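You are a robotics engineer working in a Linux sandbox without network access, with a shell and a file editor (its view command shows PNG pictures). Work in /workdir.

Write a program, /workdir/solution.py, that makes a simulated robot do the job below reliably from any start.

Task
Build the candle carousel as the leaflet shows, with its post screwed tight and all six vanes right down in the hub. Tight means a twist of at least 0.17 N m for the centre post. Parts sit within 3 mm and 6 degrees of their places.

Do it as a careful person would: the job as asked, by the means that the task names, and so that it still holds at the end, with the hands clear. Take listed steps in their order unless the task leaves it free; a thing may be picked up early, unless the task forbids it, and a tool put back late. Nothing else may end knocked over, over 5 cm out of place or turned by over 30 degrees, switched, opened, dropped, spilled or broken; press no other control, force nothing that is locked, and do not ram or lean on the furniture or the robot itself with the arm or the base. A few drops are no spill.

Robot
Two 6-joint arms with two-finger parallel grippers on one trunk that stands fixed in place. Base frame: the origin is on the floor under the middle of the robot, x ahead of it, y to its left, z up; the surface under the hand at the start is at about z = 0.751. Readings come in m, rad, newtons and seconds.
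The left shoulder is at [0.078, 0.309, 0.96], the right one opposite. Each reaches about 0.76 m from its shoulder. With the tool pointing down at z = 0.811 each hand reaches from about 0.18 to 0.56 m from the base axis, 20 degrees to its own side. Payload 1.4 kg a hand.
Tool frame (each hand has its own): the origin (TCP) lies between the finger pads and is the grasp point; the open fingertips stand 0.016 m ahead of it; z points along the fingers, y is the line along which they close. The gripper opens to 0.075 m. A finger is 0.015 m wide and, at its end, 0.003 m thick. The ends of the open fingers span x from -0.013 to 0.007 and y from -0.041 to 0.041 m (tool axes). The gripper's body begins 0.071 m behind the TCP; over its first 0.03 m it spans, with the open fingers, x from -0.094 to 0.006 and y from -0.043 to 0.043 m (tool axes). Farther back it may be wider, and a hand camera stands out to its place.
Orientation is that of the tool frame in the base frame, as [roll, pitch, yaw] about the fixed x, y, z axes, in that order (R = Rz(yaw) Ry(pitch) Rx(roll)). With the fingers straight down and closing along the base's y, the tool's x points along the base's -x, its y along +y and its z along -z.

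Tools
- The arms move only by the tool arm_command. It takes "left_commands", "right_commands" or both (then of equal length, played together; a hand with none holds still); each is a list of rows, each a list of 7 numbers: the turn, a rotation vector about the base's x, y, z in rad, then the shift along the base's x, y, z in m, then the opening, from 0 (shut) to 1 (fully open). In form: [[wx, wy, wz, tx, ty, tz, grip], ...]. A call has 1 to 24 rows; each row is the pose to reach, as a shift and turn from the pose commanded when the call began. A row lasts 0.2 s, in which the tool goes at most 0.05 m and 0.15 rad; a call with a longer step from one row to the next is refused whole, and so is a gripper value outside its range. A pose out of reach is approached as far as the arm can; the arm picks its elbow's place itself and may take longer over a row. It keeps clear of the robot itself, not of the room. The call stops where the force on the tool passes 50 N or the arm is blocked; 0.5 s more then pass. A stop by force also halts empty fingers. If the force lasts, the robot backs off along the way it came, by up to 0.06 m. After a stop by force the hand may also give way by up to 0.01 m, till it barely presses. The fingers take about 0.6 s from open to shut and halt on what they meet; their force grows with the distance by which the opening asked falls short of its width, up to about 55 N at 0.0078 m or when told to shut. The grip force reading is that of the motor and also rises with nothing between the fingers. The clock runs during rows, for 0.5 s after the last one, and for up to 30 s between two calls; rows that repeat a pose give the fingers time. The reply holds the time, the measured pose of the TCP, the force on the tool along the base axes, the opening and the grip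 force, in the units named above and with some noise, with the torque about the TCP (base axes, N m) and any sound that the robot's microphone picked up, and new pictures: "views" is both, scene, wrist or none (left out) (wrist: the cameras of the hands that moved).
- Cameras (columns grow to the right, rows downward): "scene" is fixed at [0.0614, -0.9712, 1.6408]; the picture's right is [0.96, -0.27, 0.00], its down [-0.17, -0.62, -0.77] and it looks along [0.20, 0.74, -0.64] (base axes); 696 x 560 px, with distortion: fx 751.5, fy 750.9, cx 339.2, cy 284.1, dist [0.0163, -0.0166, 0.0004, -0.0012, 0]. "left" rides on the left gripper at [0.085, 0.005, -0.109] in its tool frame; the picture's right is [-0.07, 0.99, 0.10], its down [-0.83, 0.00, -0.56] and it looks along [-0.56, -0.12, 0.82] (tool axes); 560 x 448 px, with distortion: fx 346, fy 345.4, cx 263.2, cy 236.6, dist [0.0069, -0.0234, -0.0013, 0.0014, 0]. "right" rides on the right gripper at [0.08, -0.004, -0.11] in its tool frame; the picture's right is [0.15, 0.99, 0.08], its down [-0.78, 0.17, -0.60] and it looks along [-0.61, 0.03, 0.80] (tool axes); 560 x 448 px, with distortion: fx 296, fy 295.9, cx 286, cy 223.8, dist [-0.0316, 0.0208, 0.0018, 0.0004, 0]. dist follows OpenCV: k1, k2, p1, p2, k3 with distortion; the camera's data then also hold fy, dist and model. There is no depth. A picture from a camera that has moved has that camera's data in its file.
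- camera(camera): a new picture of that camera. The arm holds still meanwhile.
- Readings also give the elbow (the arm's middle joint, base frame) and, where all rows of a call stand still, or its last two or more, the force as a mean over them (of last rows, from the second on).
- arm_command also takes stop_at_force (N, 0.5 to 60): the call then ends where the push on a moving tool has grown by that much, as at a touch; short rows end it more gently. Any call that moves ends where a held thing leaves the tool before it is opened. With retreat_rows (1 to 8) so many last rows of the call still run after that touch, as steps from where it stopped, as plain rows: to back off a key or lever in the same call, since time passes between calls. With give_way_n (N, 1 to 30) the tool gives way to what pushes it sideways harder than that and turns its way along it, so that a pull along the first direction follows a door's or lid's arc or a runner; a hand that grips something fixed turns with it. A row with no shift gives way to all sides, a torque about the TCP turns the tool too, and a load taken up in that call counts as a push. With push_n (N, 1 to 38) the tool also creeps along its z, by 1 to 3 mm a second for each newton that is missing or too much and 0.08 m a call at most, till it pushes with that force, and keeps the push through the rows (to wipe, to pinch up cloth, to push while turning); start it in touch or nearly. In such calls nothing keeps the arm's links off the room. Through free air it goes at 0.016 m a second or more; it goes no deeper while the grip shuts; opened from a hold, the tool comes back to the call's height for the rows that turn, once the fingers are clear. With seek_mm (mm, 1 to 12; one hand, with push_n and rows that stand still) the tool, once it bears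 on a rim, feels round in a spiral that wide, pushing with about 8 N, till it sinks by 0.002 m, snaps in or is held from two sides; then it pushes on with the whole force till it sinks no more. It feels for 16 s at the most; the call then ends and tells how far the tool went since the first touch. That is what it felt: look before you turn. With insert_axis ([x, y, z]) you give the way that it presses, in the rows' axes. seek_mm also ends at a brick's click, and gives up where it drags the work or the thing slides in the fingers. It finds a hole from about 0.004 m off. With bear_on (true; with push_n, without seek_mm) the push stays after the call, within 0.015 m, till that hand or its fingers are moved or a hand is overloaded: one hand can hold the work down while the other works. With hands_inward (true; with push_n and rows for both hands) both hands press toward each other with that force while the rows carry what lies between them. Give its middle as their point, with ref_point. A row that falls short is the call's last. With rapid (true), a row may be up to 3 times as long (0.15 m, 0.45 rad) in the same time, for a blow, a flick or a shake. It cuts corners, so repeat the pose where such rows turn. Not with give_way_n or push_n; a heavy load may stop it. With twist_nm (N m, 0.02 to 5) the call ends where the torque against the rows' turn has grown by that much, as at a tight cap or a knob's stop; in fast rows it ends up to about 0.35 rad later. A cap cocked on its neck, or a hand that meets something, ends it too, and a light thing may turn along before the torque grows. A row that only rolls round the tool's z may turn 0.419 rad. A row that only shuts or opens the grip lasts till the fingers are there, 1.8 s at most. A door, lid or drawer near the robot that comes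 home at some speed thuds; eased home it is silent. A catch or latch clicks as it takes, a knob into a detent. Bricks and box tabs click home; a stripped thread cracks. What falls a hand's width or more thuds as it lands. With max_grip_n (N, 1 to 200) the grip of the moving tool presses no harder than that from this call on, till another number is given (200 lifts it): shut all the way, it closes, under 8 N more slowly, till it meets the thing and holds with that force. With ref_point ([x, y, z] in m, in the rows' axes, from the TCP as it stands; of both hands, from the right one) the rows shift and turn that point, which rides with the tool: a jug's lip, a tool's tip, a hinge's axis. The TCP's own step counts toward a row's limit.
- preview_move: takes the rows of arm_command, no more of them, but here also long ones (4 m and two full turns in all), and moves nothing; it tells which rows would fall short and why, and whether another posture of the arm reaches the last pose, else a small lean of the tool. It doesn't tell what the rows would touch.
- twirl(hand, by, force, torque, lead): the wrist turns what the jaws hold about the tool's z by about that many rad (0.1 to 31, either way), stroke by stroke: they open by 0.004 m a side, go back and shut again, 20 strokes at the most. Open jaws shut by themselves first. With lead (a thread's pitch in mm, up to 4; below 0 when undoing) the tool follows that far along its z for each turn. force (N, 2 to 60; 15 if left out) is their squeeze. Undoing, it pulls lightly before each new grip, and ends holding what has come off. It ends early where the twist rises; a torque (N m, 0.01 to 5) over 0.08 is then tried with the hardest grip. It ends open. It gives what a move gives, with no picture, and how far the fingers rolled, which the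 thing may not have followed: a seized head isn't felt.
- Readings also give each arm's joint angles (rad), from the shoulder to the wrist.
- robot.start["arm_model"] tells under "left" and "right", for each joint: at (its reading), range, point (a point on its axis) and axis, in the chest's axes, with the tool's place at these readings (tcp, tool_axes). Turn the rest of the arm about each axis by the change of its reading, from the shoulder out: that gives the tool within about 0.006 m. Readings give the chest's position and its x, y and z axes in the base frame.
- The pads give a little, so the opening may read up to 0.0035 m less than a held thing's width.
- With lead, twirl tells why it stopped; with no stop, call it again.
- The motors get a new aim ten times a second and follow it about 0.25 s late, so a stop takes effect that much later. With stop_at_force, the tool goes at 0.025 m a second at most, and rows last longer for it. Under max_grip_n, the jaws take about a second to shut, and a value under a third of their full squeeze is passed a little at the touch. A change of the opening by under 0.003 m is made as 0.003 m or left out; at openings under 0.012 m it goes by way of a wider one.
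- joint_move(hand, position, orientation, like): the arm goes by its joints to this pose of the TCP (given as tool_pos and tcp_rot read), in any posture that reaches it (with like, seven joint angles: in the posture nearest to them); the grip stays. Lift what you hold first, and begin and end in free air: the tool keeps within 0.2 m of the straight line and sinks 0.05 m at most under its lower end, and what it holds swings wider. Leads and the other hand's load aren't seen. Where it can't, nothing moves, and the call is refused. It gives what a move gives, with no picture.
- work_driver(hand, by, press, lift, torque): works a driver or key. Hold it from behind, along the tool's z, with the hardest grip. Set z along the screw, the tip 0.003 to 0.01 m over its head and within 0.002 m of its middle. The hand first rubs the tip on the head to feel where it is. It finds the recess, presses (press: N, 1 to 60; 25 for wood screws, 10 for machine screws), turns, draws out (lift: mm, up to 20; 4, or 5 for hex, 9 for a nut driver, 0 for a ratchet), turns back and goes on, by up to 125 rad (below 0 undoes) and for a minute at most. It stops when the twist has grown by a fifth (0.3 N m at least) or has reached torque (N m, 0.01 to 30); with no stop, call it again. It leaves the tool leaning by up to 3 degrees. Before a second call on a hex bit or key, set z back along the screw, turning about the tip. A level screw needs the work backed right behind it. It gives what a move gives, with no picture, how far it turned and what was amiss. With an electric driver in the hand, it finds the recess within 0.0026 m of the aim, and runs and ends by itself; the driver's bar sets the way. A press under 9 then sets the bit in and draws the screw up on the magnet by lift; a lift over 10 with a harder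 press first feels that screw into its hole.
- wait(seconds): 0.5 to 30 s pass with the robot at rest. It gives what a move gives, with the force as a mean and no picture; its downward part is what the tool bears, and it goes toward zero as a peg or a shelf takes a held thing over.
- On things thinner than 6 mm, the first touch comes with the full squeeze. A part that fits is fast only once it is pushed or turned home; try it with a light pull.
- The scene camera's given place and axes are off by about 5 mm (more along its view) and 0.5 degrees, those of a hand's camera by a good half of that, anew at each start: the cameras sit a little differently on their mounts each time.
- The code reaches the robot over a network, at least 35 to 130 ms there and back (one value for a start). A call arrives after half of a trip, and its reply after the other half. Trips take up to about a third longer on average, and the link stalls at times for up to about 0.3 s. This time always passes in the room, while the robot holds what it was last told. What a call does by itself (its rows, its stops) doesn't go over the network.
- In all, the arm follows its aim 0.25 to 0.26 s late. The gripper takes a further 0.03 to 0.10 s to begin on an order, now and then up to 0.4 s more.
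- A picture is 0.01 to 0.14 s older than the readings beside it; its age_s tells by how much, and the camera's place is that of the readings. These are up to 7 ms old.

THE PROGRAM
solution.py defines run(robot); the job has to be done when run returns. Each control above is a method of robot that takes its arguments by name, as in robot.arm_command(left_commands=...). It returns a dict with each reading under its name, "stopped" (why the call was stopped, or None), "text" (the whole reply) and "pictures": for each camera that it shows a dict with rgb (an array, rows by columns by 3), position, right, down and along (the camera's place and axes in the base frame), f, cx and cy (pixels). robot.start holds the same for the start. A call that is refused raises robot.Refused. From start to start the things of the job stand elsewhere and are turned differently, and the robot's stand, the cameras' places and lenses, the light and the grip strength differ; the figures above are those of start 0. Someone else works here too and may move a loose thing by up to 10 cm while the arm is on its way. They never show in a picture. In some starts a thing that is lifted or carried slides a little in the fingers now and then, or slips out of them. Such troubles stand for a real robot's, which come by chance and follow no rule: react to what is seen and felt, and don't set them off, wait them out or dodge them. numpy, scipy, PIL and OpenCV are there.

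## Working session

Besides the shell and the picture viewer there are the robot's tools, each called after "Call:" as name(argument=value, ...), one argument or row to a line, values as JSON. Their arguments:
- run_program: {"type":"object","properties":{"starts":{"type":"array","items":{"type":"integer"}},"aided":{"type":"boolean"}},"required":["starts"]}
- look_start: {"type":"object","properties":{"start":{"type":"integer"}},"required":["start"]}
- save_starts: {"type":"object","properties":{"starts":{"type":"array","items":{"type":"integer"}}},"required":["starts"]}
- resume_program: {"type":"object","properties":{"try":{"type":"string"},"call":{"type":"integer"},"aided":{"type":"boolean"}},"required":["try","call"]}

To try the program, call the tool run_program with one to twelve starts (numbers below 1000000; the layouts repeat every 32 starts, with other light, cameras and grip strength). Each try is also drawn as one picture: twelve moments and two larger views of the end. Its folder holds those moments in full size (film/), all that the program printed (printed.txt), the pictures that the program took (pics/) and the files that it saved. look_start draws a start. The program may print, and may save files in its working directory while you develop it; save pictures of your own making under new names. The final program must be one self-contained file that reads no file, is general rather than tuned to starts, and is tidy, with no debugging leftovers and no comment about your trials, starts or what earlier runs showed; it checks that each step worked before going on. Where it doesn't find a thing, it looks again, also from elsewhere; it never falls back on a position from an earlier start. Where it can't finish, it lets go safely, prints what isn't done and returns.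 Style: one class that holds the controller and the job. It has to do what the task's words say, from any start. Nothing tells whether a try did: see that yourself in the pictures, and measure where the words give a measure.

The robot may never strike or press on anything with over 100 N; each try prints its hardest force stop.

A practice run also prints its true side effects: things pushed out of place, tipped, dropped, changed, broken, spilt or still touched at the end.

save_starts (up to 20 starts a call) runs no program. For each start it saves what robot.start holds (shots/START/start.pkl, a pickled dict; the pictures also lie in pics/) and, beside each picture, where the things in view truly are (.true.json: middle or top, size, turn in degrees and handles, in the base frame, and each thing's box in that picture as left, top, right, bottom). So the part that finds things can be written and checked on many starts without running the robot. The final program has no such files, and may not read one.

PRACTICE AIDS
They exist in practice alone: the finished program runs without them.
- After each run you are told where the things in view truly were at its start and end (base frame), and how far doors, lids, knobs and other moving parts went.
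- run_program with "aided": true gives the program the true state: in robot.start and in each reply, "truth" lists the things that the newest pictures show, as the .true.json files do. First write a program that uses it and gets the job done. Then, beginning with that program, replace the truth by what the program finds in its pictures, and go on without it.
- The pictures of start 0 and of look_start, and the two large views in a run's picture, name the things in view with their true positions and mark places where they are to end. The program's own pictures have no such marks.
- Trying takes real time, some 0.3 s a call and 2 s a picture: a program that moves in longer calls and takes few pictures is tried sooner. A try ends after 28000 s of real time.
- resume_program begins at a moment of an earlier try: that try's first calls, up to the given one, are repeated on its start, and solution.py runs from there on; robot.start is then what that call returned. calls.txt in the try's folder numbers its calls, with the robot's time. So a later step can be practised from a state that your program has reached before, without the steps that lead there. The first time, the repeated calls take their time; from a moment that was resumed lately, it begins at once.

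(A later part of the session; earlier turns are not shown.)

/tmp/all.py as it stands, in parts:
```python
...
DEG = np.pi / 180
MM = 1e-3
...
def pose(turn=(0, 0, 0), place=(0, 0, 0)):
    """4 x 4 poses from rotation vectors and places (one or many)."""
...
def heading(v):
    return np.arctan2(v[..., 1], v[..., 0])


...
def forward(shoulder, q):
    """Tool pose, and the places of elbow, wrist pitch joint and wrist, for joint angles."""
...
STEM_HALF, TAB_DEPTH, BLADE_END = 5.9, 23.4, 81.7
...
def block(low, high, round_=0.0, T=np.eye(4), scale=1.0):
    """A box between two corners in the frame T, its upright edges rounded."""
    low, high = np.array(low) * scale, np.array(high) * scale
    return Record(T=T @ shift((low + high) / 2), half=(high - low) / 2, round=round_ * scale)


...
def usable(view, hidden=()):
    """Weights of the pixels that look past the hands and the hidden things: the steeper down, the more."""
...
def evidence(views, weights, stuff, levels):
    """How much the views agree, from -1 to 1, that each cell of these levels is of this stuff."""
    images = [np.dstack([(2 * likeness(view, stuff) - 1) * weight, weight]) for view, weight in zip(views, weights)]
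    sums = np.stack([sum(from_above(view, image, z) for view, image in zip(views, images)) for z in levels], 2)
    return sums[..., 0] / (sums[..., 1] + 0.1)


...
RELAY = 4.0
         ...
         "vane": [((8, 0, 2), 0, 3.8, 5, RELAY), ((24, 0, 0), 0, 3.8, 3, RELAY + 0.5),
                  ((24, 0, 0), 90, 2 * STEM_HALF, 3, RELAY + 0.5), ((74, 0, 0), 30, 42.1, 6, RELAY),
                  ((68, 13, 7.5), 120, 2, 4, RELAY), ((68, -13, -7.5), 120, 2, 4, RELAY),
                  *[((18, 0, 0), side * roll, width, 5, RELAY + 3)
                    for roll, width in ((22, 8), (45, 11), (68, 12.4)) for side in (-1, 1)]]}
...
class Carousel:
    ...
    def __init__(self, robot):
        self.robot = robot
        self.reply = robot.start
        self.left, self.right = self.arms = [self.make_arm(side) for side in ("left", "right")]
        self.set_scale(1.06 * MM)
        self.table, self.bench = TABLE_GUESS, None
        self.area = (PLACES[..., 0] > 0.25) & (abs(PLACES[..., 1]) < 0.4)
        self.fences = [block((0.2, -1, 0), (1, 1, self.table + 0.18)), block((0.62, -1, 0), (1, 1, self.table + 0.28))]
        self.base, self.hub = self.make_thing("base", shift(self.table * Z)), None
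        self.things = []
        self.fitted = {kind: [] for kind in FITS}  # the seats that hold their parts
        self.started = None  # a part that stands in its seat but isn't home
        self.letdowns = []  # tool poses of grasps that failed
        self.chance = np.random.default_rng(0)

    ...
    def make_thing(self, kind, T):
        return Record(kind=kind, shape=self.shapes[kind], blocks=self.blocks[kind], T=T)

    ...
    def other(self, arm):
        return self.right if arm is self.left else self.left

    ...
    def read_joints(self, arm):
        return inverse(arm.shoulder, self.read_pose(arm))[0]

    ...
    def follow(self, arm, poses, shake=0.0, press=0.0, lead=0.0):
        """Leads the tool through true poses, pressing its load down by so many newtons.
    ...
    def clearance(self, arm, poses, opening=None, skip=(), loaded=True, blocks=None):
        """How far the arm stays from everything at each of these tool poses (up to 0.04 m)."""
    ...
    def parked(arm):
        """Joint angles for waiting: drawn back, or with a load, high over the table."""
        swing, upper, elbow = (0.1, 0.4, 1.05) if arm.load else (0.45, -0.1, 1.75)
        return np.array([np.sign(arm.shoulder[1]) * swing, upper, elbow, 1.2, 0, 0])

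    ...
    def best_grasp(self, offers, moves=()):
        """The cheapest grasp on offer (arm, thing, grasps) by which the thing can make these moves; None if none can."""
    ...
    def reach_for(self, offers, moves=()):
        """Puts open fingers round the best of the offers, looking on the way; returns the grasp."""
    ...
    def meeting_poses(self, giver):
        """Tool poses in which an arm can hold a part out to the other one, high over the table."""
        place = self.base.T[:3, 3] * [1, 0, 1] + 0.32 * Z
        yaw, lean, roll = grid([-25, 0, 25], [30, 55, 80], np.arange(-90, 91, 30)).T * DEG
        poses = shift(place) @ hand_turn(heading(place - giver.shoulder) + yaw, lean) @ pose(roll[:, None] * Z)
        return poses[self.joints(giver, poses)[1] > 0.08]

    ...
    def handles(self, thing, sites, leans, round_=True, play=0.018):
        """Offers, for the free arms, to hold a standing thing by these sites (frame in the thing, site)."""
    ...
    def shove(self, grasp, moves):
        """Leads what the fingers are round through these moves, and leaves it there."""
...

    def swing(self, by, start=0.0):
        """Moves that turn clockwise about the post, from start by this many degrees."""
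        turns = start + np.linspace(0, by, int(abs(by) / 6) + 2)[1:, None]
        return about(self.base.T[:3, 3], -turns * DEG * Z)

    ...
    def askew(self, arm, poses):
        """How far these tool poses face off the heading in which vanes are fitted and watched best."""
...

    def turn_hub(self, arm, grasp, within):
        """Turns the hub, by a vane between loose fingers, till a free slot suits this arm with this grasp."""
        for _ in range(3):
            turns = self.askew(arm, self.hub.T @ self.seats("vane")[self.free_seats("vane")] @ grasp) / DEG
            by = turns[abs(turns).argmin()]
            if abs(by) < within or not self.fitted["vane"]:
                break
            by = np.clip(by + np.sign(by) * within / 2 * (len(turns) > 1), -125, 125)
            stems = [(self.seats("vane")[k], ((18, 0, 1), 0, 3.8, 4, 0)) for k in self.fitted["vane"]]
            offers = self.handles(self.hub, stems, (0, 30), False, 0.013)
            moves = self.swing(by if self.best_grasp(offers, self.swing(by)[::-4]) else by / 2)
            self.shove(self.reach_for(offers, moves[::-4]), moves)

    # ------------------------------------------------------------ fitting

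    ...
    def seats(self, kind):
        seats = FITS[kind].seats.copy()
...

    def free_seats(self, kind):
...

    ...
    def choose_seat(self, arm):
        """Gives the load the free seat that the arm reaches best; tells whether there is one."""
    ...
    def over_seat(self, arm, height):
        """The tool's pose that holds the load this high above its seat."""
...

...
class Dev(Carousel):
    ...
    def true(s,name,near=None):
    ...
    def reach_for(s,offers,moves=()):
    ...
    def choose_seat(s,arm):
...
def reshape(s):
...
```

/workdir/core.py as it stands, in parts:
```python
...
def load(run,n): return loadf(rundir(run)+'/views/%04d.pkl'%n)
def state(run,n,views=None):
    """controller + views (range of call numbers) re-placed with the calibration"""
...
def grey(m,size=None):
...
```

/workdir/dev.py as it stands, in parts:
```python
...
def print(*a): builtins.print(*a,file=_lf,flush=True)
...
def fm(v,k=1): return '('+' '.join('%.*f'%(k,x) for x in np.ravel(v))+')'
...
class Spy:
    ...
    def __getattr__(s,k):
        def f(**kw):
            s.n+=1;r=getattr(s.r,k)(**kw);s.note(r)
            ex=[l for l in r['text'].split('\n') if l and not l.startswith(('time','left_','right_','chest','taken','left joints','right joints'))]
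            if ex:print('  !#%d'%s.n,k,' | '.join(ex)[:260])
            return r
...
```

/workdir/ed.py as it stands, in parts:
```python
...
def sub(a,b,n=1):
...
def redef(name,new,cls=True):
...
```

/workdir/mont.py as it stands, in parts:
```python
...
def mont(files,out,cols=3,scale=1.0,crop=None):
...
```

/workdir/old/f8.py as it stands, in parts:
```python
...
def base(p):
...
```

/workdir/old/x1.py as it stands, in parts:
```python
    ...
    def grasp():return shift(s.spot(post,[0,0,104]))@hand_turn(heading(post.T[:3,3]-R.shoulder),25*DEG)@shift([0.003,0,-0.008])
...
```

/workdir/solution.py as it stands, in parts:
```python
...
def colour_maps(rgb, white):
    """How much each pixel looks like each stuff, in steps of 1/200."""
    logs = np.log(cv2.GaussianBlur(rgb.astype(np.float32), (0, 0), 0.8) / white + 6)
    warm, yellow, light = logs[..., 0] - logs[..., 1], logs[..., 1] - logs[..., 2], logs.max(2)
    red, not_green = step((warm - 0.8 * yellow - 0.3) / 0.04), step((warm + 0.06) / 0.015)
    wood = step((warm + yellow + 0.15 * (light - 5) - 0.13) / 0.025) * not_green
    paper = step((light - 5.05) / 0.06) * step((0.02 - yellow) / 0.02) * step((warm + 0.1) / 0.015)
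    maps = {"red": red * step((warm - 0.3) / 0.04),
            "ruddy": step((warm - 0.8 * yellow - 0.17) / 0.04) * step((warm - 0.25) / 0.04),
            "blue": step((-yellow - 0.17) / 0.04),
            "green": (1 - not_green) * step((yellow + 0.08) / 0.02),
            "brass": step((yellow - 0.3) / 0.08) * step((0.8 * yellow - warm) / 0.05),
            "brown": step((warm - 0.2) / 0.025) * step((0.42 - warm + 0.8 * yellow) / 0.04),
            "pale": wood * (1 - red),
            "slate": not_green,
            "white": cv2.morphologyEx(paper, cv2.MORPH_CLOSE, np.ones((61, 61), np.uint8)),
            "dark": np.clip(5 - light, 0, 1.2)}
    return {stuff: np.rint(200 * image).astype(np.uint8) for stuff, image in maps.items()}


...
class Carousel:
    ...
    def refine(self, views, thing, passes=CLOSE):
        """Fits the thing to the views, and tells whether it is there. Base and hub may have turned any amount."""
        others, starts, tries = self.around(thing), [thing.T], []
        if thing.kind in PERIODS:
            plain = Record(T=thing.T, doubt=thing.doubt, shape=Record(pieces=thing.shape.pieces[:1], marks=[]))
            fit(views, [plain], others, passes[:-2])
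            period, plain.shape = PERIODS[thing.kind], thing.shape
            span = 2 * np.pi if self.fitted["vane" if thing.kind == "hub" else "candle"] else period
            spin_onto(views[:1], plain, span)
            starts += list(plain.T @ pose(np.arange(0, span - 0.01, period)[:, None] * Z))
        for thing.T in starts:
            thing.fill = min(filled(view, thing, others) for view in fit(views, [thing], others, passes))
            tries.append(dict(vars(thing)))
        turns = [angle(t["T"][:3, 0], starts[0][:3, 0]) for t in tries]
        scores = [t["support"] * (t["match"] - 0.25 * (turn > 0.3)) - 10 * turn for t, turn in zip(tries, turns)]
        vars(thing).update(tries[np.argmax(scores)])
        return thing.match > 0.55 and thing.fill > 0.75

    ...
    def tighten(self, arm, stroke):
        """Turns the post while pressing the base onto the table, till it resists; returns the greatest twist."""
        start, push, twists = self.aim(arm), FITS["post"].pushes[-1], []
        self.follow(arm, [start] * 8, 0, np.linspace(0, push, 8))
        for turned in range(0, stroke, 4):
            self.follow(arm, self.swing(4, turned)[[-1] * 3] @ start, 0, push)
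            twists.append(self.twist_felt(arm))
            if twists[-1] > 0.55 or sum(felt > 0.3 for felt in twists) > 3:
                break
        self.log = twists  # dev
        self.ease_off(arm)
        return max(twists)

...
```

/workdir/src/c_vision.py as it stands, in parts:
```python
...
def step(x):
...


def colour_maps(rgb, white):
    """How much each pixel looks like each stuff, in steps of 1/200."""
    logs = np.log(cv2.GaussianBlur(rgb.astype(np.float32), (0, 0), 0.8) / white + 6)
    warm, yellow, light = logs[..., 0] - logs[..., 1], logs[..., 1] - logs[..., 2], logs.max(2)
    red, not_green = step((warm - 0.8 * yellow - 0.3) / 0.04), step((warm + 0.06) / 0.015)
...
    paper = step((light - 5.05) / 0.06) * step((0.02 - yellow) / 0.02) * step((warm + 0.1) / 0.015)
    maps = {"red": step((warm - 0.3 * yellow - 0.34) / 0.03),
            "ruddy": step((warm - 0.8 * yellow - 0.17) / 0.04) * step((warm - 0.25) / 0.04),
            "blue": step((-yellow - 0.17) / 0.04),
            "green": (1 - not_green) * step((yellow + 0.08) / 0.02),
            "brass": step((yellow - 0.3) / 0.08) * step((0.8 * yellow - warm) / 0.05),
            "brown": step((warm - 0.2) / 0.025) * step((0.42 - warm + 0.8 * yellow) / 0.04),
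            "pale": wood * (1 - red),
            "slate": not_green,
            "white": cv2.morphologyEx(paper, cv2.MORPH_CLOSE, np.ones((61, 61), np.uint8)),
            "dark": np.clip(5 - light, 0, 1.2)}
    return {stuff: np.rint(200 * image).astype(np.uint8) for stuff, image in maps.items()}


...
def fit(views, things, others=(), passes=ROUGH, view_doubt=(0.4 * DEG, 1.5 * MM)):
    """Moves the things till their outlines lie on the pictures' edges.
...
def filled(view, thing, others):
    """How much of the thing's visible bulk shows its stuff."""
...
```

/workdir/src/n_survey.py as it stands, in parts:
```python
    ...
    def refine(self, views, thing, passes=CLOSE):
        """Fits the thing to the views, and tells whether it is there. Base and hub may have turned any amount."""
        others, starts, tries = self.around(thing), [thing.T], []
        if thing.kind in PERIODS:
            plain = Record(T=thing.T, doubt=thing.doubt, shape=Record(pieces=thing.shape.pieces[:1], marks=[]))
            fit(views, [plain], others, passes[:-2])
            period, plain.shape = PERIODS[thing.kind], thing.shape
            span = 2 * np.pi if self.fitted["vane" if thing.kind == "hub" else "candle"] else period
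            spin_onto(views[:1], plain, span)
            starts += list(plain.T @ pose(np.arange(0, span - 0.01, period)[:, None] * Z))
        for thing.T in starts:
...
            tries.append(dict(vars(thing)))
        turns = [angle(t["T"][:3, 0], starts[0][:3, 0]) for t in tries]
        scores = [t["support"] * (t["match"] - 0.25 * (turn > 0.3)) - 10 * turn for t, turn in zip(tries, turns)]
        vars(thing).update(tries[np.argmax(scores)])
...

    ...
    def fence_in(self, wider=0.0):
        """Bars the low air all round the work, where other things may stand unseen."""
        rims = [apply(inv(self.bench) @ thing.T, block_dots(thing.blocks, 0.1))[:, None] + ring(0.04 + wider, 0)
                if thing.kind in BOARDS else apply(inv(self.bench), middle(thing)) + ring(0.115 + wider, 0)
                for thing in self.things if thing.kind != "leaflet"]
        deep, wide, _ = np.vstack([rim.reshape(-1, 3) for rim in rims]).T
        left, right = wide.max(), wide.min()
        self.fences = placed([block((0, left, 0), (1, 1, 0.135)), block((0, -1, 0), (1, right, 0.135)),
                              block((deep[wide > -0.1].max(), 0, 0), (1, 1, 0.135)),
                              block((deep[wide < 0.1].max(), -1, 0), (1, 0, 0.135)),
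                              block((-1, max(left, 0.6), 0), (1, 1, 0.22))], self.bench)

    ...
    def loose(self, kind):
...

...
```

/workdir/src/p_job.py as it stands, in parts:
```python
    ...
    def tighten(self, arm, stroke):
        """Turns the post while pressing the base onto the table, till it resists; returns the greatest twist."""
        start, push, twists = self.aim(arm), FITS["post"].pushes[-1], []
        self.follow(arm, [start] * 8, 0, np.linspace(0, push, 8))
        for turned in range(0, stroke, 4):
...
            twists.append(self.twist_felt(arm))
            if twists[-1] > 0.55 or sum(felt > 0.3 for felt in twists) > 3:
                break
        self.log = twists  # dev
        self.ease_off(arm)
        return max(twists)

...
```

```bash
cd /workdir && export OMP_NUM_THREADS=1 && python3 - <<'E'
from ed import *
sub('''    wood = step((warm + yellow + 0.15 * (light - 5) - 0.13) / 0.025) * not_green
''','''    glare = step((rgb[..., :2].min(2) - 243.0) / 3)
    wood = np.maximum(step((warm + yellow + 0.12 * (light - 5) - 0.105) / 0.02) * not_green, glare)
''')
sub("thing.fill = min(filled(view, thing, others) for view in fit(views, [thing], others, passes))","thing.fill = np.mean([filled(view, thing, others) for view in fit(views, [thing], others, passes)])")
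sub("return thing.match > 0.55 and thing.fill > 0.75","return thing.match > 0.55 and thing.fill > 0.65 and thing.match + thing.fill > 1.38")
sub('''            self.follow(arm, self.swing(4, turned)[[-1] * 3] @ start, 0, push)
''','''            share = 1 if turned < stroke / 2 else 0.6  # fingers that slip turn harder under less push
            self.follow(arm, self.swing(4, turned)[[-1] * 3] @ start, 0, share * push)
''')
E
python3 mt.py '03[45]' bad; python3 gp.py 035_start8 1373 vane | grep -A7 "(0.7"; ./lr 035_start23 780 905 'meas|held|     vane' | cut -c1-170 | grep -v "^ vane"
```

```text
035_start2 | p89/99 c85/99 h98/99 v94/100 | p89/98 c65/100 h98/100 BAD vane (0.53 0.48 0.77) m0.94 f1.00 err(-24 26 1) tilt 2/2 dyaw 2 v87/100
035_start23 | p97/95 c91/100 h100/99 BAD vane (0.72 0.23 0.78) m0.62 f0.79 err(6 1 2) tilt 99/18 dyaw -179 v62/79 | p95/95 c83/99 h100/99 v83/84
035_start8 | p95/98 c87/98 h99/100 v73/84 | p96/98 c87/99 h100/100 BAD vane (0.71 0.47 0.76) m0.75 f0.91 err(-12 -14 0) tilt 46/137 dyaw -3 v75/87
vane 5 (0.726 0.480 0.748) rpy (136 0 -101)
   left 4 ['y180 l-172 c4.0 -17.1 vane board4.0@0', 'y0 l-157 c4.0 -18.2 vane board4.0@0']
   left 5 ['y180 l-172 c4.0 -24.7 table@0', 'y180 l-165 c8.0 -25.0 table@0']
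   left 8 ['y0 l-45 c11.0 -44.8 table@1', 'y0 l-37 c11.0 -45.0 table@1']
   left 10 ['y180 l15 c11.0 -20.0 vane board4.1@1', 'y0 l-7 c11.0 -20.7 vane board4.1@1']
vane 6 (0.424 0.346 0.748) rpy (78 -4 146)
   left 2 ['y0 l172 c8.5 0.4 table@0', 'y0 l165 c8.5 -0.2 table@0']
   left 3 ['y0 l-165 c8.0 -29.2 table@0', 'y0 l-172 c8.0 -31.9 table@0']
--
vane 7 (0.716 0.475 0.760) rpy (-45 -3 -103)
   left 4 ['y180 l30 c4.0 -15.4 vane board4.0@0', 'y0 l15 c8.0 -16.0 vane board4.0@0']
   left 5 ['y0 l7 c8.0 -12.2 vane board4.2@0', 'y180 l30 c4.0 -13.0 vane board4.1@0']
   left 8 ['y180 l127 c11.0 -28.1 table@0', 'y180 l172 c11.0 -30.3 table@0']
   left 10 ['y180 l165 c11.0 -6.5 vane board4.1@0', 'y0 l-120 c11.0 -12.7 vane board4.0@0']
vane 8 (0.536 0.487 0.766) rpy (-88 19 -96)
   left 0 ['y0 l172 c8.0 -52.9 fence0@1', 'y0 l165 c8.0 -66.1 fence0@1']
   left 1 ['y0 l157 c8.5 -70.1 fence0@1']
#782 grasp right vane cost 9.1 r2 w4 lean 82 slack 0.72 lag(0.1 0.2 1.2) F(-0 0 -1) w22.1
#793 locate vane (-0.2 0.3 -0.2)d (2.3 -4.1 -0.5)mm m0.88 err(12 -3 -4) tilt 88/89 dyaw -0
#795 locate vane (-0.4 0.5 0.4)d (1.3 -0.4 1.0)mm m0.84 err(14 -2 -5) tilt 88/89 dyaw 0
#797 grasp left vane cost 5.0 r1 w47 lean 150 slack 0.58 lag(0.5 0.4 -0.2) F(-1 1 -0) w64.7
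#808 locate vane (1.5 -1.6 -0.2)d (-0.2 2.1 -3.0)mm m0.90 err(10 -1 -0) tilt 71/71 dyaw -1
#810 locate vane (-0.1 1.0 -0.1)d (-2.6 -0.1 2.2)mm m0.82 err(9 -4 -0) tilt 71/71 dyaw -0
#813 grasp right vane cost 1.8 r0 w4 lean 30 slack 0.37 lag(-0.0 0.7 1.0) F(0 -0 1) w22.4
#818 seat 0 cost inf
Setback: no hand can take hold of the hub.
#819 at install > start_part > bring_over > turn_hub > reach_for > reach_for
#832 at survey > tour > travel > play > send
 !#833 joint_move stops so far: 1
 !#834 arm_command stops so far: 1
 !#835 arm_command stops so far: 1
 !#836 arm_command stops so far: 1
 !#837 arm_command stops so far: 1
 !#838 arm_command stops so far: 1
 !#839 arm_command stops so far: 1
 !#840 arm_command stops so far: 1
 !#842 arm_command stops so far: 1
 !#844 arm_command stops so far: 1
 !#846 arm_command stops so far: 1
 !#848 arm_command stops so far: 1
 !#850 arm_command stops so far: 1
 !#852 arm_command stops so far: 1
#854 at survey > tour > travel > play > send
 !#855 joint_move stops so far: 2, the hardest at 60 N
 !#856 arm_command stops so far: 2, the hardest at 60 N
 !#857 arm_command stops so far: 2, the hardest at 60 N
 !#859 arm_command stops so far: 2, the hardest at 60 N
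 !#861 arm_command stops so far: 2, the hardest at 60 N
 !#863 arm_command stops so far: 2, the hardest at 60 N
 !#865 arm_command stops so far: 2, the hardest at 60 N
 !#867 arm_command stops so far: 2, the hardest at 60 N
 !#869 arm_command stops so far: 2, the hardest at 60 N
 !#871 arm_command stops so far: 2, the hardest at 60 N
 !#873 arm_command stops so far: 2, the hardest at 60 N
 !#874 arm_command stops so far: 2, the hardest at 60 N
 !#876 arm_command stops so far: 2, the hardest at 60 N
 !#878 arm_command stops so far: 2, the hardest at 60 N
 !#880 arm_command stops so far: 2, the hardest at 60 N
 !#882 arm_command stops so far: 2, the hardest at 60 N
 !#884 arm_command stops so far: 2, the hardest at 60 N
 !#886 arm_command stops so far: 2, the hardest at 60 N
 !#888 arm_command stops so far: 2, the hardest at 60 N
 !#890 arm_command stops so far: 2, the hardest at 60 N
#890 map 9 missing {'vane': 1} edge 0.34 base (0.475 -0.057 0.754) 0.93
 !#891 arm_command stops so far: 2, the hardest at 60 N
 !#893 arm_command stops so far: 2, the hardest at 60 N
 !#895 arm_command stops so far: 2, the hardest at 60 N
 !#897 arm_command stops so far: 2, the hardest at 60 N
 !#899 arm_command stops so far: 2, the hardest at 60 N
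 !#901 arm_command stops so far: 2, the hardest at 60 N
 !#903 arm_command stops so far: 2, the hardest at 60 N
#905 at survey > tour > travel > play > send
```

```bash
cd /workdir && export OMP_NUM_THREADS=1 && sed -i "s/'chest','taken'/'chest','stops so far','taken'/" dev.py && grep -h "^Setback: stopped" runs/035_start23/out.txt | cut -c1-260; cat > t7.py <<'E'
from core import *
for n in (832,854,905):
    s,V,TR=state('035_start23',n);q=s.read_joints(s.left);T,e,k,w=forward(s.left.shoulder,q)
    print(n,'q',fm(q,2),'tcp',fm(T[:3,3],2),'elbow',fm(e,2),'kn',fm(k,2),'wr',fm(w,2),'cam',fm((T@s.left.mount)[:3,3],2),'bench',fm(s.bench[:3,3],2),round(heading(s.bench[:3,0])/DEG))
I=[cv2.imread('shots/%d/pics/000_scene.png'%k)[:300,:520] for k in (23,19,1,15)]
mont(I,'v/a.png',2,1)
E
python3 t7.py
```

```text
Setback: stopped in row 15 (left hand): the arm was blocked (forearm on something outside); the commanded pose is now the measured one.
Setback: stopped in row 6 (left hand): the force on the tool passed its limit at 60 N (the readings are from after the stop); the commanded pose is now the measured one.
Setback: stopped in row 3 (left hand): the arm was blocked (forearm on something outside); the commanded pose is now the measured one.
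832 q (0.41 0.39 1.18 1.46 -0.10 -1.47) tcp (0.44 0.40 1.03) elbow (0.17 0.35 1.20) kn (0.40 0.45 1.26) wr (0.40 0.45 1.19) cam (0.44 0.32 1.14) bench (0.34 -0.12 0.76) -7
854 q (0.40 0.31 1.42 0.88 -0.29 -1.34) tcp (0.51 0.39 1.03) elbow (0.15 0.34 1.21) kn (0.39 0.44 1.23) wr (0.42 0.45 1.17) cam (0.46 0.32 1.13) bench (0.34 -0.12 0.76) -7
905 q (0.40 0.36 1.21 1.21 -0.26 -0.43) tcp (0.45 0.40 1.04) elbow (0.16 0.34 1.21) kn (0.39 0.44 1.27) wr (0.41 0.45 1.20) cam (0.35 0.36 1.11) bench (0.34 -0.12 0.76) -7
```

View /workdir/v/a.png

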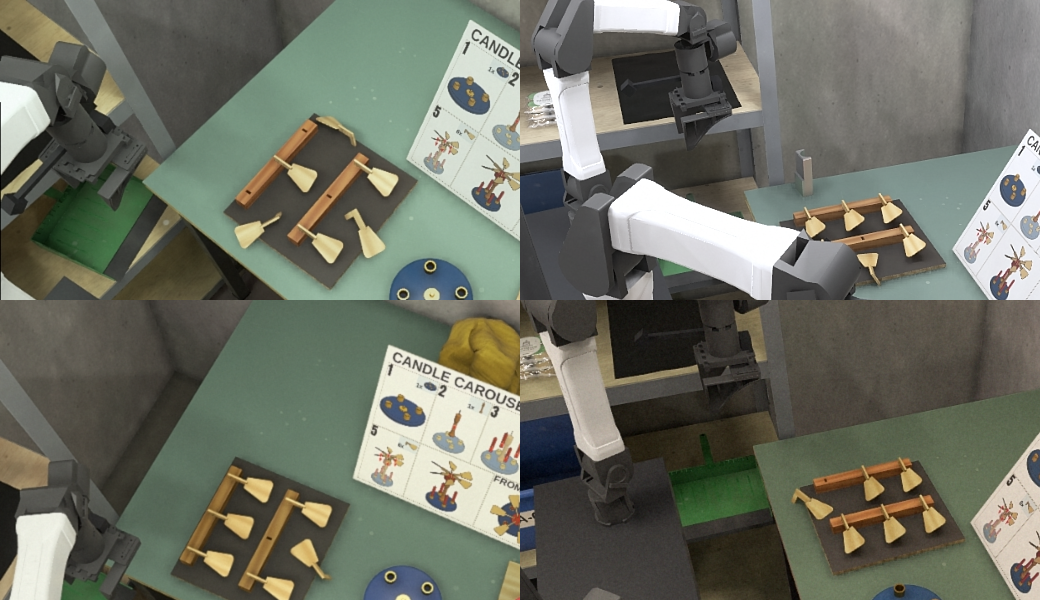

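```bash
cd /workdir && python3 - <<'E'
import json,glob,numpy as np
o=[]
for k in range(32):
    T={}
    for f in glob.glob('shots/%d/pics/*.true.json'%k):
        J=json.load(open(f));J=J if isinstance(J,list) else J.get('things',J)
        for t in J:
            if 'centre' in t:T[t['name']]=t
    b=np.array(T['carousel base']['centre']);g=T.get('black bag');vb=T.get('vane board')
    if g:
        C=np.array([v for kk,v in g.items() if 'corner' in kk][0]);ex=C[1]-C[0];ex/=np.linalg.norm(ex);ey=np.array([-ex[1],ex[0],0])
        o.append('%d: b(%.2f %.2f) bag(%.2f %.2f) yaw%.0f wide %.3f%s'%(k,b[0],b[1],*C[1,:2],np.degrees(ex[1]),(C[1]-b)@ey,' vb %.2f'%((C[1]-vb['centre'])@ey) if vb else ''))
    else:o.append('%d: b(%.2f %.2f)'%(k,b[0],b[1]))
print('; '.join(o))
E
```

```text
0: b(0.43 -0.03) bag(-0.04 0.58) yaw-57 wide -0.451 vb -0.44; 1: b(0.50 -0.05) bag(0.13 0.60) yaw-57 wide -0.412 vb -0.42; 2: b(0.47 0.14); 3: b(0.44 0.14); 4: b(0.44 0.13); 5: b(0.37 0.10); 6: b(0.44 -0.04); 7: b(0.40 0.05); 8: b(0.54 0.14); 9: b(0.47 -0.09); 10: b(0.50 -0.02) bag(0.10 0.62) yaw-57 wide -0.457 vb -0.44; 11: b(0.46 0.10); 12: b(0.40 -0.06); 13: b(0.41 0.07); 14: b(0.44 -0.12); 15: b(0.50 -0.04) bag(0.12 0.58) yaw-57 wide -0.408 vb -0.44; 16: b(0.50 0.13); 17: b(0.46 -0.01); 18: b(0.46 0.08) bag(0.02 0.73) yaw-57 wide -0.451 vb -0.44; 19: b(0.52 -0.10) bag(0.19 0.57) yaw-57 wide -0.390; 20: b(0.39 0.16); 21: b(0.42 -0.11) bag(0.08 0.57) yaw-57 wide -0.408 vb -0.44; 22: b(0.52 0.14); 23: b(0.50 -0.12) bag(0.17 0.56) yaw-57 wide -0.412; 24: b(0.47 0.06) bag(0.07 0.76) yaw-57 wide -0.479 vb -0.44; 25: b(0.57 0.05); 26: b(0.50 0.14) bag(0.07 0.75) yaw-57 wide -0.455 vb -0.46; 27: b(0.47 0.12); 28: b(0.55 -0.00) bag(0.09 0.69) yaw-57 wide -0.525 vb -0.46; 29: b(0.44 -0.05); 30: b(0.52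 0.12); 31: b(0.44 0.02)
```

```bash
cd /workdir && python3 - <<'E'
import json,glob,numpy as np
o=[]
for k in range(32):
    T={}
    for f in glob.glob('shots/%d/pics/*.true.json'%k):
        J=json.load(open(f));J=J if isinstance(J,list) else J.get('things',J)
        for t in J:
            if 'centre' in t:T[t['name']]=t
    b=np.array(T['carousel base']['centre']);g=T.get('black bag');vb=T.get('vane board')
    if g:
        C=np.array([v for kk,v in g.items() if 'corner' in kk][0]);C=C[np.argsort(C[:,1])[:2]];C=C[np.argsort(C[:,0])];ex=C[1]-C[0];ex/=np.linalg.norm(ex);ey=np.array([-ex[1],ex[0],0])
        o.append('%d: bag(%.2f %.2f) yaw%.0f deep %.2f wide %.3f%s'%(k,*C[1,:2],np.degrees(ex[1]),(C[1]-b)@ex,(C[1]-b)@ey,' vb %.2f'%((C[1]-vb['centre'])@ey) if vb else ''))
print('\n'.join(o))
E
cat > t7.py <<'E'
from core import *
s,V,TR=state('035_start23',56,(0,56))
g=evidence(V,[usable(v) for v in V],'green',[s.table])[...,0]
I=[cv2.resize(grey(g[::-1,::-1]/2+.5),(560,270))]
s,V,TR=state('035_start8',56,(0,56))
g=evidence(V,[usable(v) for v in V],'green',[s.table])[...,0]
I+=[cv2.resize(grey(g[::-1,::-1]/2+.5),(560,270))]
mont(I,'v/a.png',2,1)
E
OMP_NUM_THREADS=1 python3 t7.py
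```

```text
0: bag(0.22 0.59) yaw2 deep -0.18 wide 0.630 vb 0.35
1: bag(0.39 0.58) yaw-4 deep -0.15 wide 0.620 vb 0.31
10: bag(0.36 0.60) yaw-6 deep -0.19 wide 0.595 vb 0.34
15: bag(0.38 0.57) yaw-3 deep -0.14 wide 0.609 vb 0.34
18: bag(0.29 0.72) yaw-1 deep -0.19 wide 0.645 vb 0.32
19: bag(0.45 0.55) yaw-5 deep -0.12 wide 0.641
21: bag(0.34 0.54) yaw-6 deep -0.14 wide 0.642 vb 0.35
23: bag(0.43 0.53) yaw-7 deep -0.15 wide 0.636
24: bag(0.33 0.73) yaw-6 deep -0.21 wide 0.646 vb 0.35
26: bag(0.33 0.74) yaw-2 deep -0.19 wide 0.590 vb 0.34
28: bag(0.35 0.67) yaw-5 deep -0.26 wide 0.646 vb 0.33Traceback (most recent call last):
  File "/workdir/t7.py", line 2, in <module>
    s,V,TR=state('035_start23',56,(0,56))
           ~~~~~^^^^^^^^^^^^^^^^^^^^^^^^^
  File "/workdir/core.py", line 14, in state
    D=rundir(run);s=Carousel.__new__(Carousel);vars(s).update(_U(open(D+'/state_%s.pkl'%n,'rb')).load());s.set_scale(s.scale);V=[];TR={};s.reply=getattr(s,'last_reply',None)
                                                                 ~~~~^^^^^^^^^^^^^^^^^^^^^^^^^^
FileNotFoundError: [Errno 2] No such file or directory: '/workdir/runs/035_start23/state_56.pkl'
```

View /workdir/v/a.png

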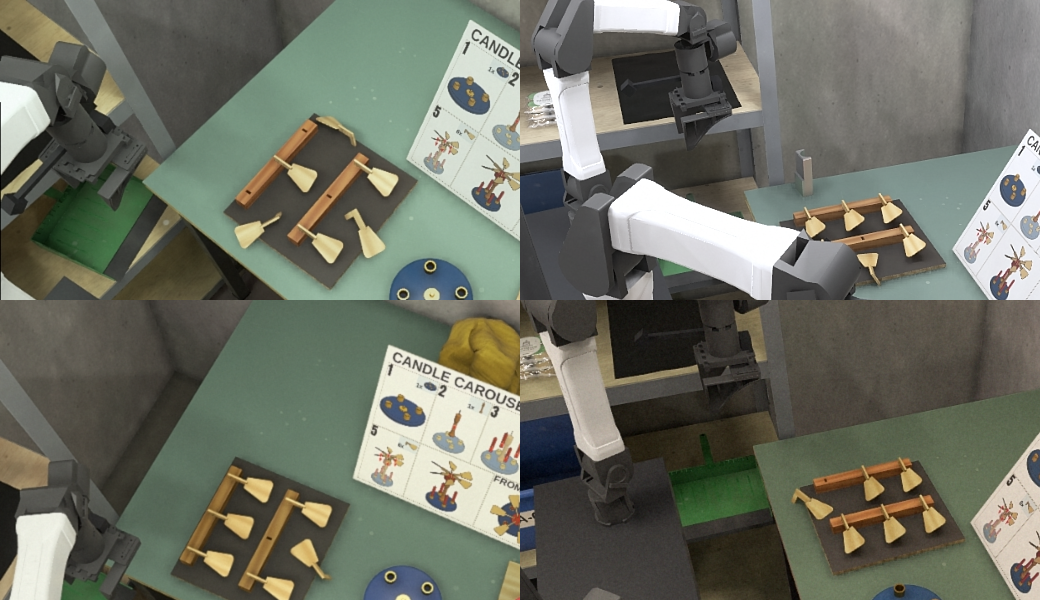

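```bash
cd /workdir && export OMP_NUM_THREADS=1 && python3 - <<'E'
from ed import *
sub('''block((-1, max(left, 0.6), 0), (1, 1, 0.22))], self.bench)''','''block((-1, shelf, 0), (1, 2, 1))], self.bench)''')
sub('''        left, right = wide.max(), wide.min()
''','''        left, right = wide.max(), wide.min()
        shelf = min(0.55, *[(inv(self.bench) @ board.T)[1, 3] + 0.275 for board in self.loose("vane board")])
''')
sub('''"""Bars the low air all round the work, where other things may stand unseen."""''','''"""Bars the low air all round the work, where other things may stand unseen, and the shelf beside the table."""''')
sub('''block((0.62, -1, 0), (1, 1, self.table + 0.28))]''','''block((0.62, -1, 0), (1, 1, self.table + 0.28)),
                       block((0.3, 0.48, 0), (1, 1, 2))]''')
sub("(0.1, 0.4, 1.05) if arm.load else (0.45, -0.1, 1.75)","(0, 0.4, 1.05) if arm.load else (0.2, -0.1, 1.75)")
sub('''                  ((24, 0, 0), 90, 2 * STEM_HALF, 3, RELAY + 0.5),''','''                  ((16, 0, 0), 90, 2 * STEM_HALF, 3, RELAY + 1),''')
sub("*[((18, 0, 0), side * roll","*[((16, 0, 0), side * roll")
sub('''    def swing(self, by, start=0.0):''','''    def swing(self, by, start=0.0, pace=6):''')
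sub("int(abs(by) / 6) + 2","int(abs(by) / pace) + 2")
redef('turn_hub','''
    def turn_hub(self, arm, grasp, within):
        """Turns the hub, with shut fingers set behind a vane, till a free slot suits this arm with this grasp."""
        for _ in range(7):
            turns = self.askew(arm, self.hub.T @ self.seats("vane")[self.free_seats("vane")] @ grasp) / DEG
            off, way = abs(turns).min(), np.sign(turns[abs(turns).argmin()])
            if off < within or not self.fitted["vane"]:
                break
            gaps = pose(way * 30 * DEG * Z) @ self.seats("vane")[self.fitted["vane"]]
            offers = self.handles(self.hub, [(T, ((19, 0, 0), 0, 0, 1, 0)) for T in gaps], (0, 30), play=1 * MM)
            by, idle = way * min(off + within / 2 * (len(turns) > 1), 65), way * 17
            moves = np.vstack([self.swing(by + idle, pace=2.5), self.swing(-idle, by + idle)])
            self.shove(self.reach_for(offers, moves[-4::-12]), moves)
''')
E
cat > t8.py <<'E'
from core import *
for run,n in (('035_start23',991),('035_start19',939),('035_start1',948),('034_start7',1004)):
    s,V,TR=state(run,n);H=s.hub.T;o=[]
    for a in s.arms:a.load=None;a.meant=s.parked(a)
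    s.letdowns=[];s.fence_in()
    for fitted in ([0],[0,1,2,3,4]):
        s.fitted['vane']=fitted;reshape(s)
        for arm in s.arms:
            r=''
            for th in range(0,360,30):
                s.hub.T=H@pose(th*DEG*Z);way=1 if th%60 else -1
                gaps = pose(way * 30 * DEG * Z) @ s.seats("vane")[fitted]
                offers = [x for x in s.handles(s.hub, [(T, ((19, 0, 0), 0, 0, 1, 0)) for T in gaps], (0, 30), play=1 * MM) if x[0] is arm]
                by,idle=way*65,way*17;moves = np.vstack([s.swing(by + idle, pace=2.5), s.swing(-idle, by + idle)])
                g=s.best_grasp(offers,moves[-4::-12]);r+=str(int(g.cost)) if g else '-'
            o.append(r)
    arm=s.left;s.fitted['vane']=[1,2,3,4,5];reshape(s)
    for arm in s.arms:
        G=s.grasps['vane'][0];arm.load=s.make_thing('vane',np.eye(4));arm.grasp=G
        for yaw in (0,180):
            arm.hold=inv(G.T[(G.yaw==yaw)&(G.lean==22.5)][0]);A=[]
            for th in range(0,360,10):
                s.hub.T=H@pose(th*DEG*Z)
                if s.choose_seat(arm):A.append(s.askew(arm,s.over_seat(arm,0)[None])[0]/DEG)
            o.append('%s%d:%s'%(arm.side[0],yaw,fm([min(A),max(A)],0) if A else '-'))
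        arm.load=None
    print(run,fm(s.base.T[:2,3],2),*o)
s,V,TR=state('035_start19',916);reshape(s);giver=[a for a in s.arms if a.load][0];taker=s.other(giver);part=giver.load;print(giver.side,giver.grasp.width,len(s.letdowns))
offers,P=s.offers([taker],[part]),s.meeting_poses(giver);print(len(P),(s.clearance(giver,P)>.025).sum(),[(a.side,fm(g.lean[g.costs<4],0)) for a in s.arms for g in [s.offers([a],[part])[0][2]]])
E
python3 t8.py;  python3 gp.py 035_start8 1373 vane | grep -A7 "(0.726"
```

```text
035_start23 (0.47 -0.06) ------------ 121221211111 ------------ 111111111111 l0:- l180:- r0:- r180:(-28 51)
035_start19 (0.50 -0.03) ------------ ------------ ------------ ------------ l0:- l180:- r0:- r180:-
035_start1 (0.46 -0.00) 1222-2212111 111212222121 111111111111 111111111111 l0:- l180:(-54 26) r0:- r180:(-38 62)
034_start7 (0.38 -0.00) 111111111111 111111111111 111111111111 111111111111 l0:(-76 42) l180:(-76 42) r0:(-48 81) r180:(-48 81)
left 0.04684345313069572 0
46 46 [('left', '(30)'), ('right', '(22 30)')]
vane 5 (0.726 0.480 0.748) rpy (136 0 -101)
   left 2 ['y0 l-157 c9.0 -7.1 table@0']
   left 4 ['y180 l-172 c4.0 -17.1 vane board4.0@0', 'y0 l-157 c4.0 -18.2 vane board4.0@0']
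   left 5 ['y180 l-172 c4.0 -24.7 table@0', 'y180 l-165 c8.0 -25.0 table@0']
   left 8 ['y0 l-45 c11.0 -44.8 table@1', 'y0 l-37 c11.0 -45.0 table@1']
   left 10 ['y180 l15 c11.0 -17.9 vane board4.1@1', 'y180 l45 c11.0 -20.1 table@0']
vane 6 (0.424 0.346 0.748) rpy (78 -4 146)
   left 2 ['y0 l-172 c9.0 0.5 table@0', 'y0 l-165 c9.0 -0.3 table@0']
```

```bash
cd /workdir && ls && wc -l src/*.py && cat mk.sh && cat x1.py && cat ed.py && cat bundle.py
```

```text
__pycache__
bundle.py
core.py
cs.py
cs2.py
dev.py
ed.py
fake.py
gp.py
lg
lr
mk.sh
mont.py
mt.py
mv.py
old
pics
runs
shots
sm
sn.py
solution.py
src
start0
t1.py
t2.py
t3.py
t4.py
t5.py
t6.py
t7.py
t8.py
tg.py
tr.py
v
x1.py
x2.py
x7.py
x8.py
   151 src/a_geom.py
    85 src/b_shapes.py
   263 src/c_vision.py
    81 src/d_room.py
    89 src/e_search.py
    43 src/f_grasps.py
   371 src/m_class.py
   262 src/n_survey.py
   213 src/o_hands.py
   357 src/p_job.py
     4 src/q_run.py
  1919 total
#!/bin/sh
cd /workdir; cat src/[a-y]_*.py dev.py $1 > solution.py; python3 -m py_compile solution.py
def run(robot):
    go(robot,limit=4)
import glob
def sub(a,b,n=1):
    F=[f for f in sorted(glob.glob('/workdir/src/*.py'))+['/workdir/dev.py'] if a in open(f).read()]
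    assert len(F)==1,(F,a)
    s=open(F[0]).read();assert n!=1 or s.count(a)==1,(s.count(a),a);open(F[0],'w').write(s.replace(a,b))
def redef(name,new,cls=True):
    import re
    ind='    ' if cls else ''
    for f in sorted(glob.glob('/workdir/src/*.py')):
        s=open(f).read();m=re.search(r'^(%s@staticmethod\n)?%sdef %s\(.*?\n(?=\n*(%s\S|\S|\Z))'%(ind,ind,name,ind),s,re.S|re.M)
        if m:open(f,'w').write(s[:m.start()]+new.strip('\n')+'\n'+s[m.end():] if new else s[:m.start()]+s[m.end():].lstrip('\n'));return
    raise KeyError(name)
from core import *
def sd(v,S,T,px,own=None):
    out=np.full((len(S.pieces+S.marks),len(px)),99.)
    for k,it in enumerate(S.pieces+S.marks):
        if it.stuff and(own is None or (own==k).any()):h=ConvexHull(project(v,apply(T,it.corners))).equations;out[k]=(px@h[:,:2].T+h[:,2]).max(1)
    return out if own is None else out[own,np.arange(len(px))]
def bundle(make,names,p0,cases,prior=2.,its=4):
    """make(p)->dict kind->shape; cases: (views,things,others)"""
    p=np.array(p0,float);n=len(p)
    for it in range(its):
        S=make(p);SS=[make(p+.05*e) for e in np.eye(n)];H=np.eye(n)/prior**2;g=(p0-p)/prior**2;M=[]
        for V,T,O in cases:
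            for t in T:t.shape=S[t.kind];t.doubt=doubt(5,5 if t.kind not in('post','candle') else .1,5)
            V[:]=fit(V,T,O,(ROUGH[:-2] if it==0 else ())+((3,True),(3,True)),(.6*DEG,5*MM));m=6*(len(T)+len(V)-1);A=np.zeros((n+m,n+m));b=np.zeros(n+m);M.append([t.match for t in T])
            A[n:,n:]=np.diag(np.concatenate([t.doubt for t in T]+[np.repeat([.6*DEG,5*MM],3)]*(len(V)-1))**-2.)
            for i,t in enumerate(T):
                for j,v in enumerate(V):
                    e=find_edges(v,t,[o for o in T+O if o is not t],3,True)
                    if not len(e.points):continue
                    px=project(v,apply(t.T,e.points));r=((e.pixels-px)*e.normals).sum(1);own=abs(sd(v,t.shape,t.T,px)).argmin(0);d0=sd(v,t.shape,t.T,px,own);J=np.zeros((len(r),n+m))
                    for k in range(n):J[:,k]=(d0-sd(v,SS[k][t.kind],t.T,px,own))/.05
                    for k in range(6):
                        D=pose(*(1e-5*np.eye(6)[k]).reshape(2,3));J[:,n+6*i+k]=(d0-sd(v,t.shape,t.T@D,px,own))/1e-5
                        if j:J[:,n+6*(len(T)+j-1)+k]=(d0-sd(v,t.shape,v.T@inv(D)@inv(v.T)@t.T,px,own))/1e-5
                    w=e.weight/(.5+r**2)/3;A+=J.T@(J*w[:,None]);b+=J.T@(w*r)
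            K=A[:n,n:]@inv(A[n:,n:]);H+=A[:n,:n]-K@A[n:,:n];g+=b[:n]-K@b[n:]
        p=p+np.linalg.solve(H,g);print('match',np.mean([m[0] for m in M]).round(2),np.mean([m[-1] for m in M]).round(2))
    print(' '.join('%s %.2f>%.2f(%.2f)'%x for x in zip(names.split(),p0,p,np.sqrt(np.diag(inv(H))))));return p
```

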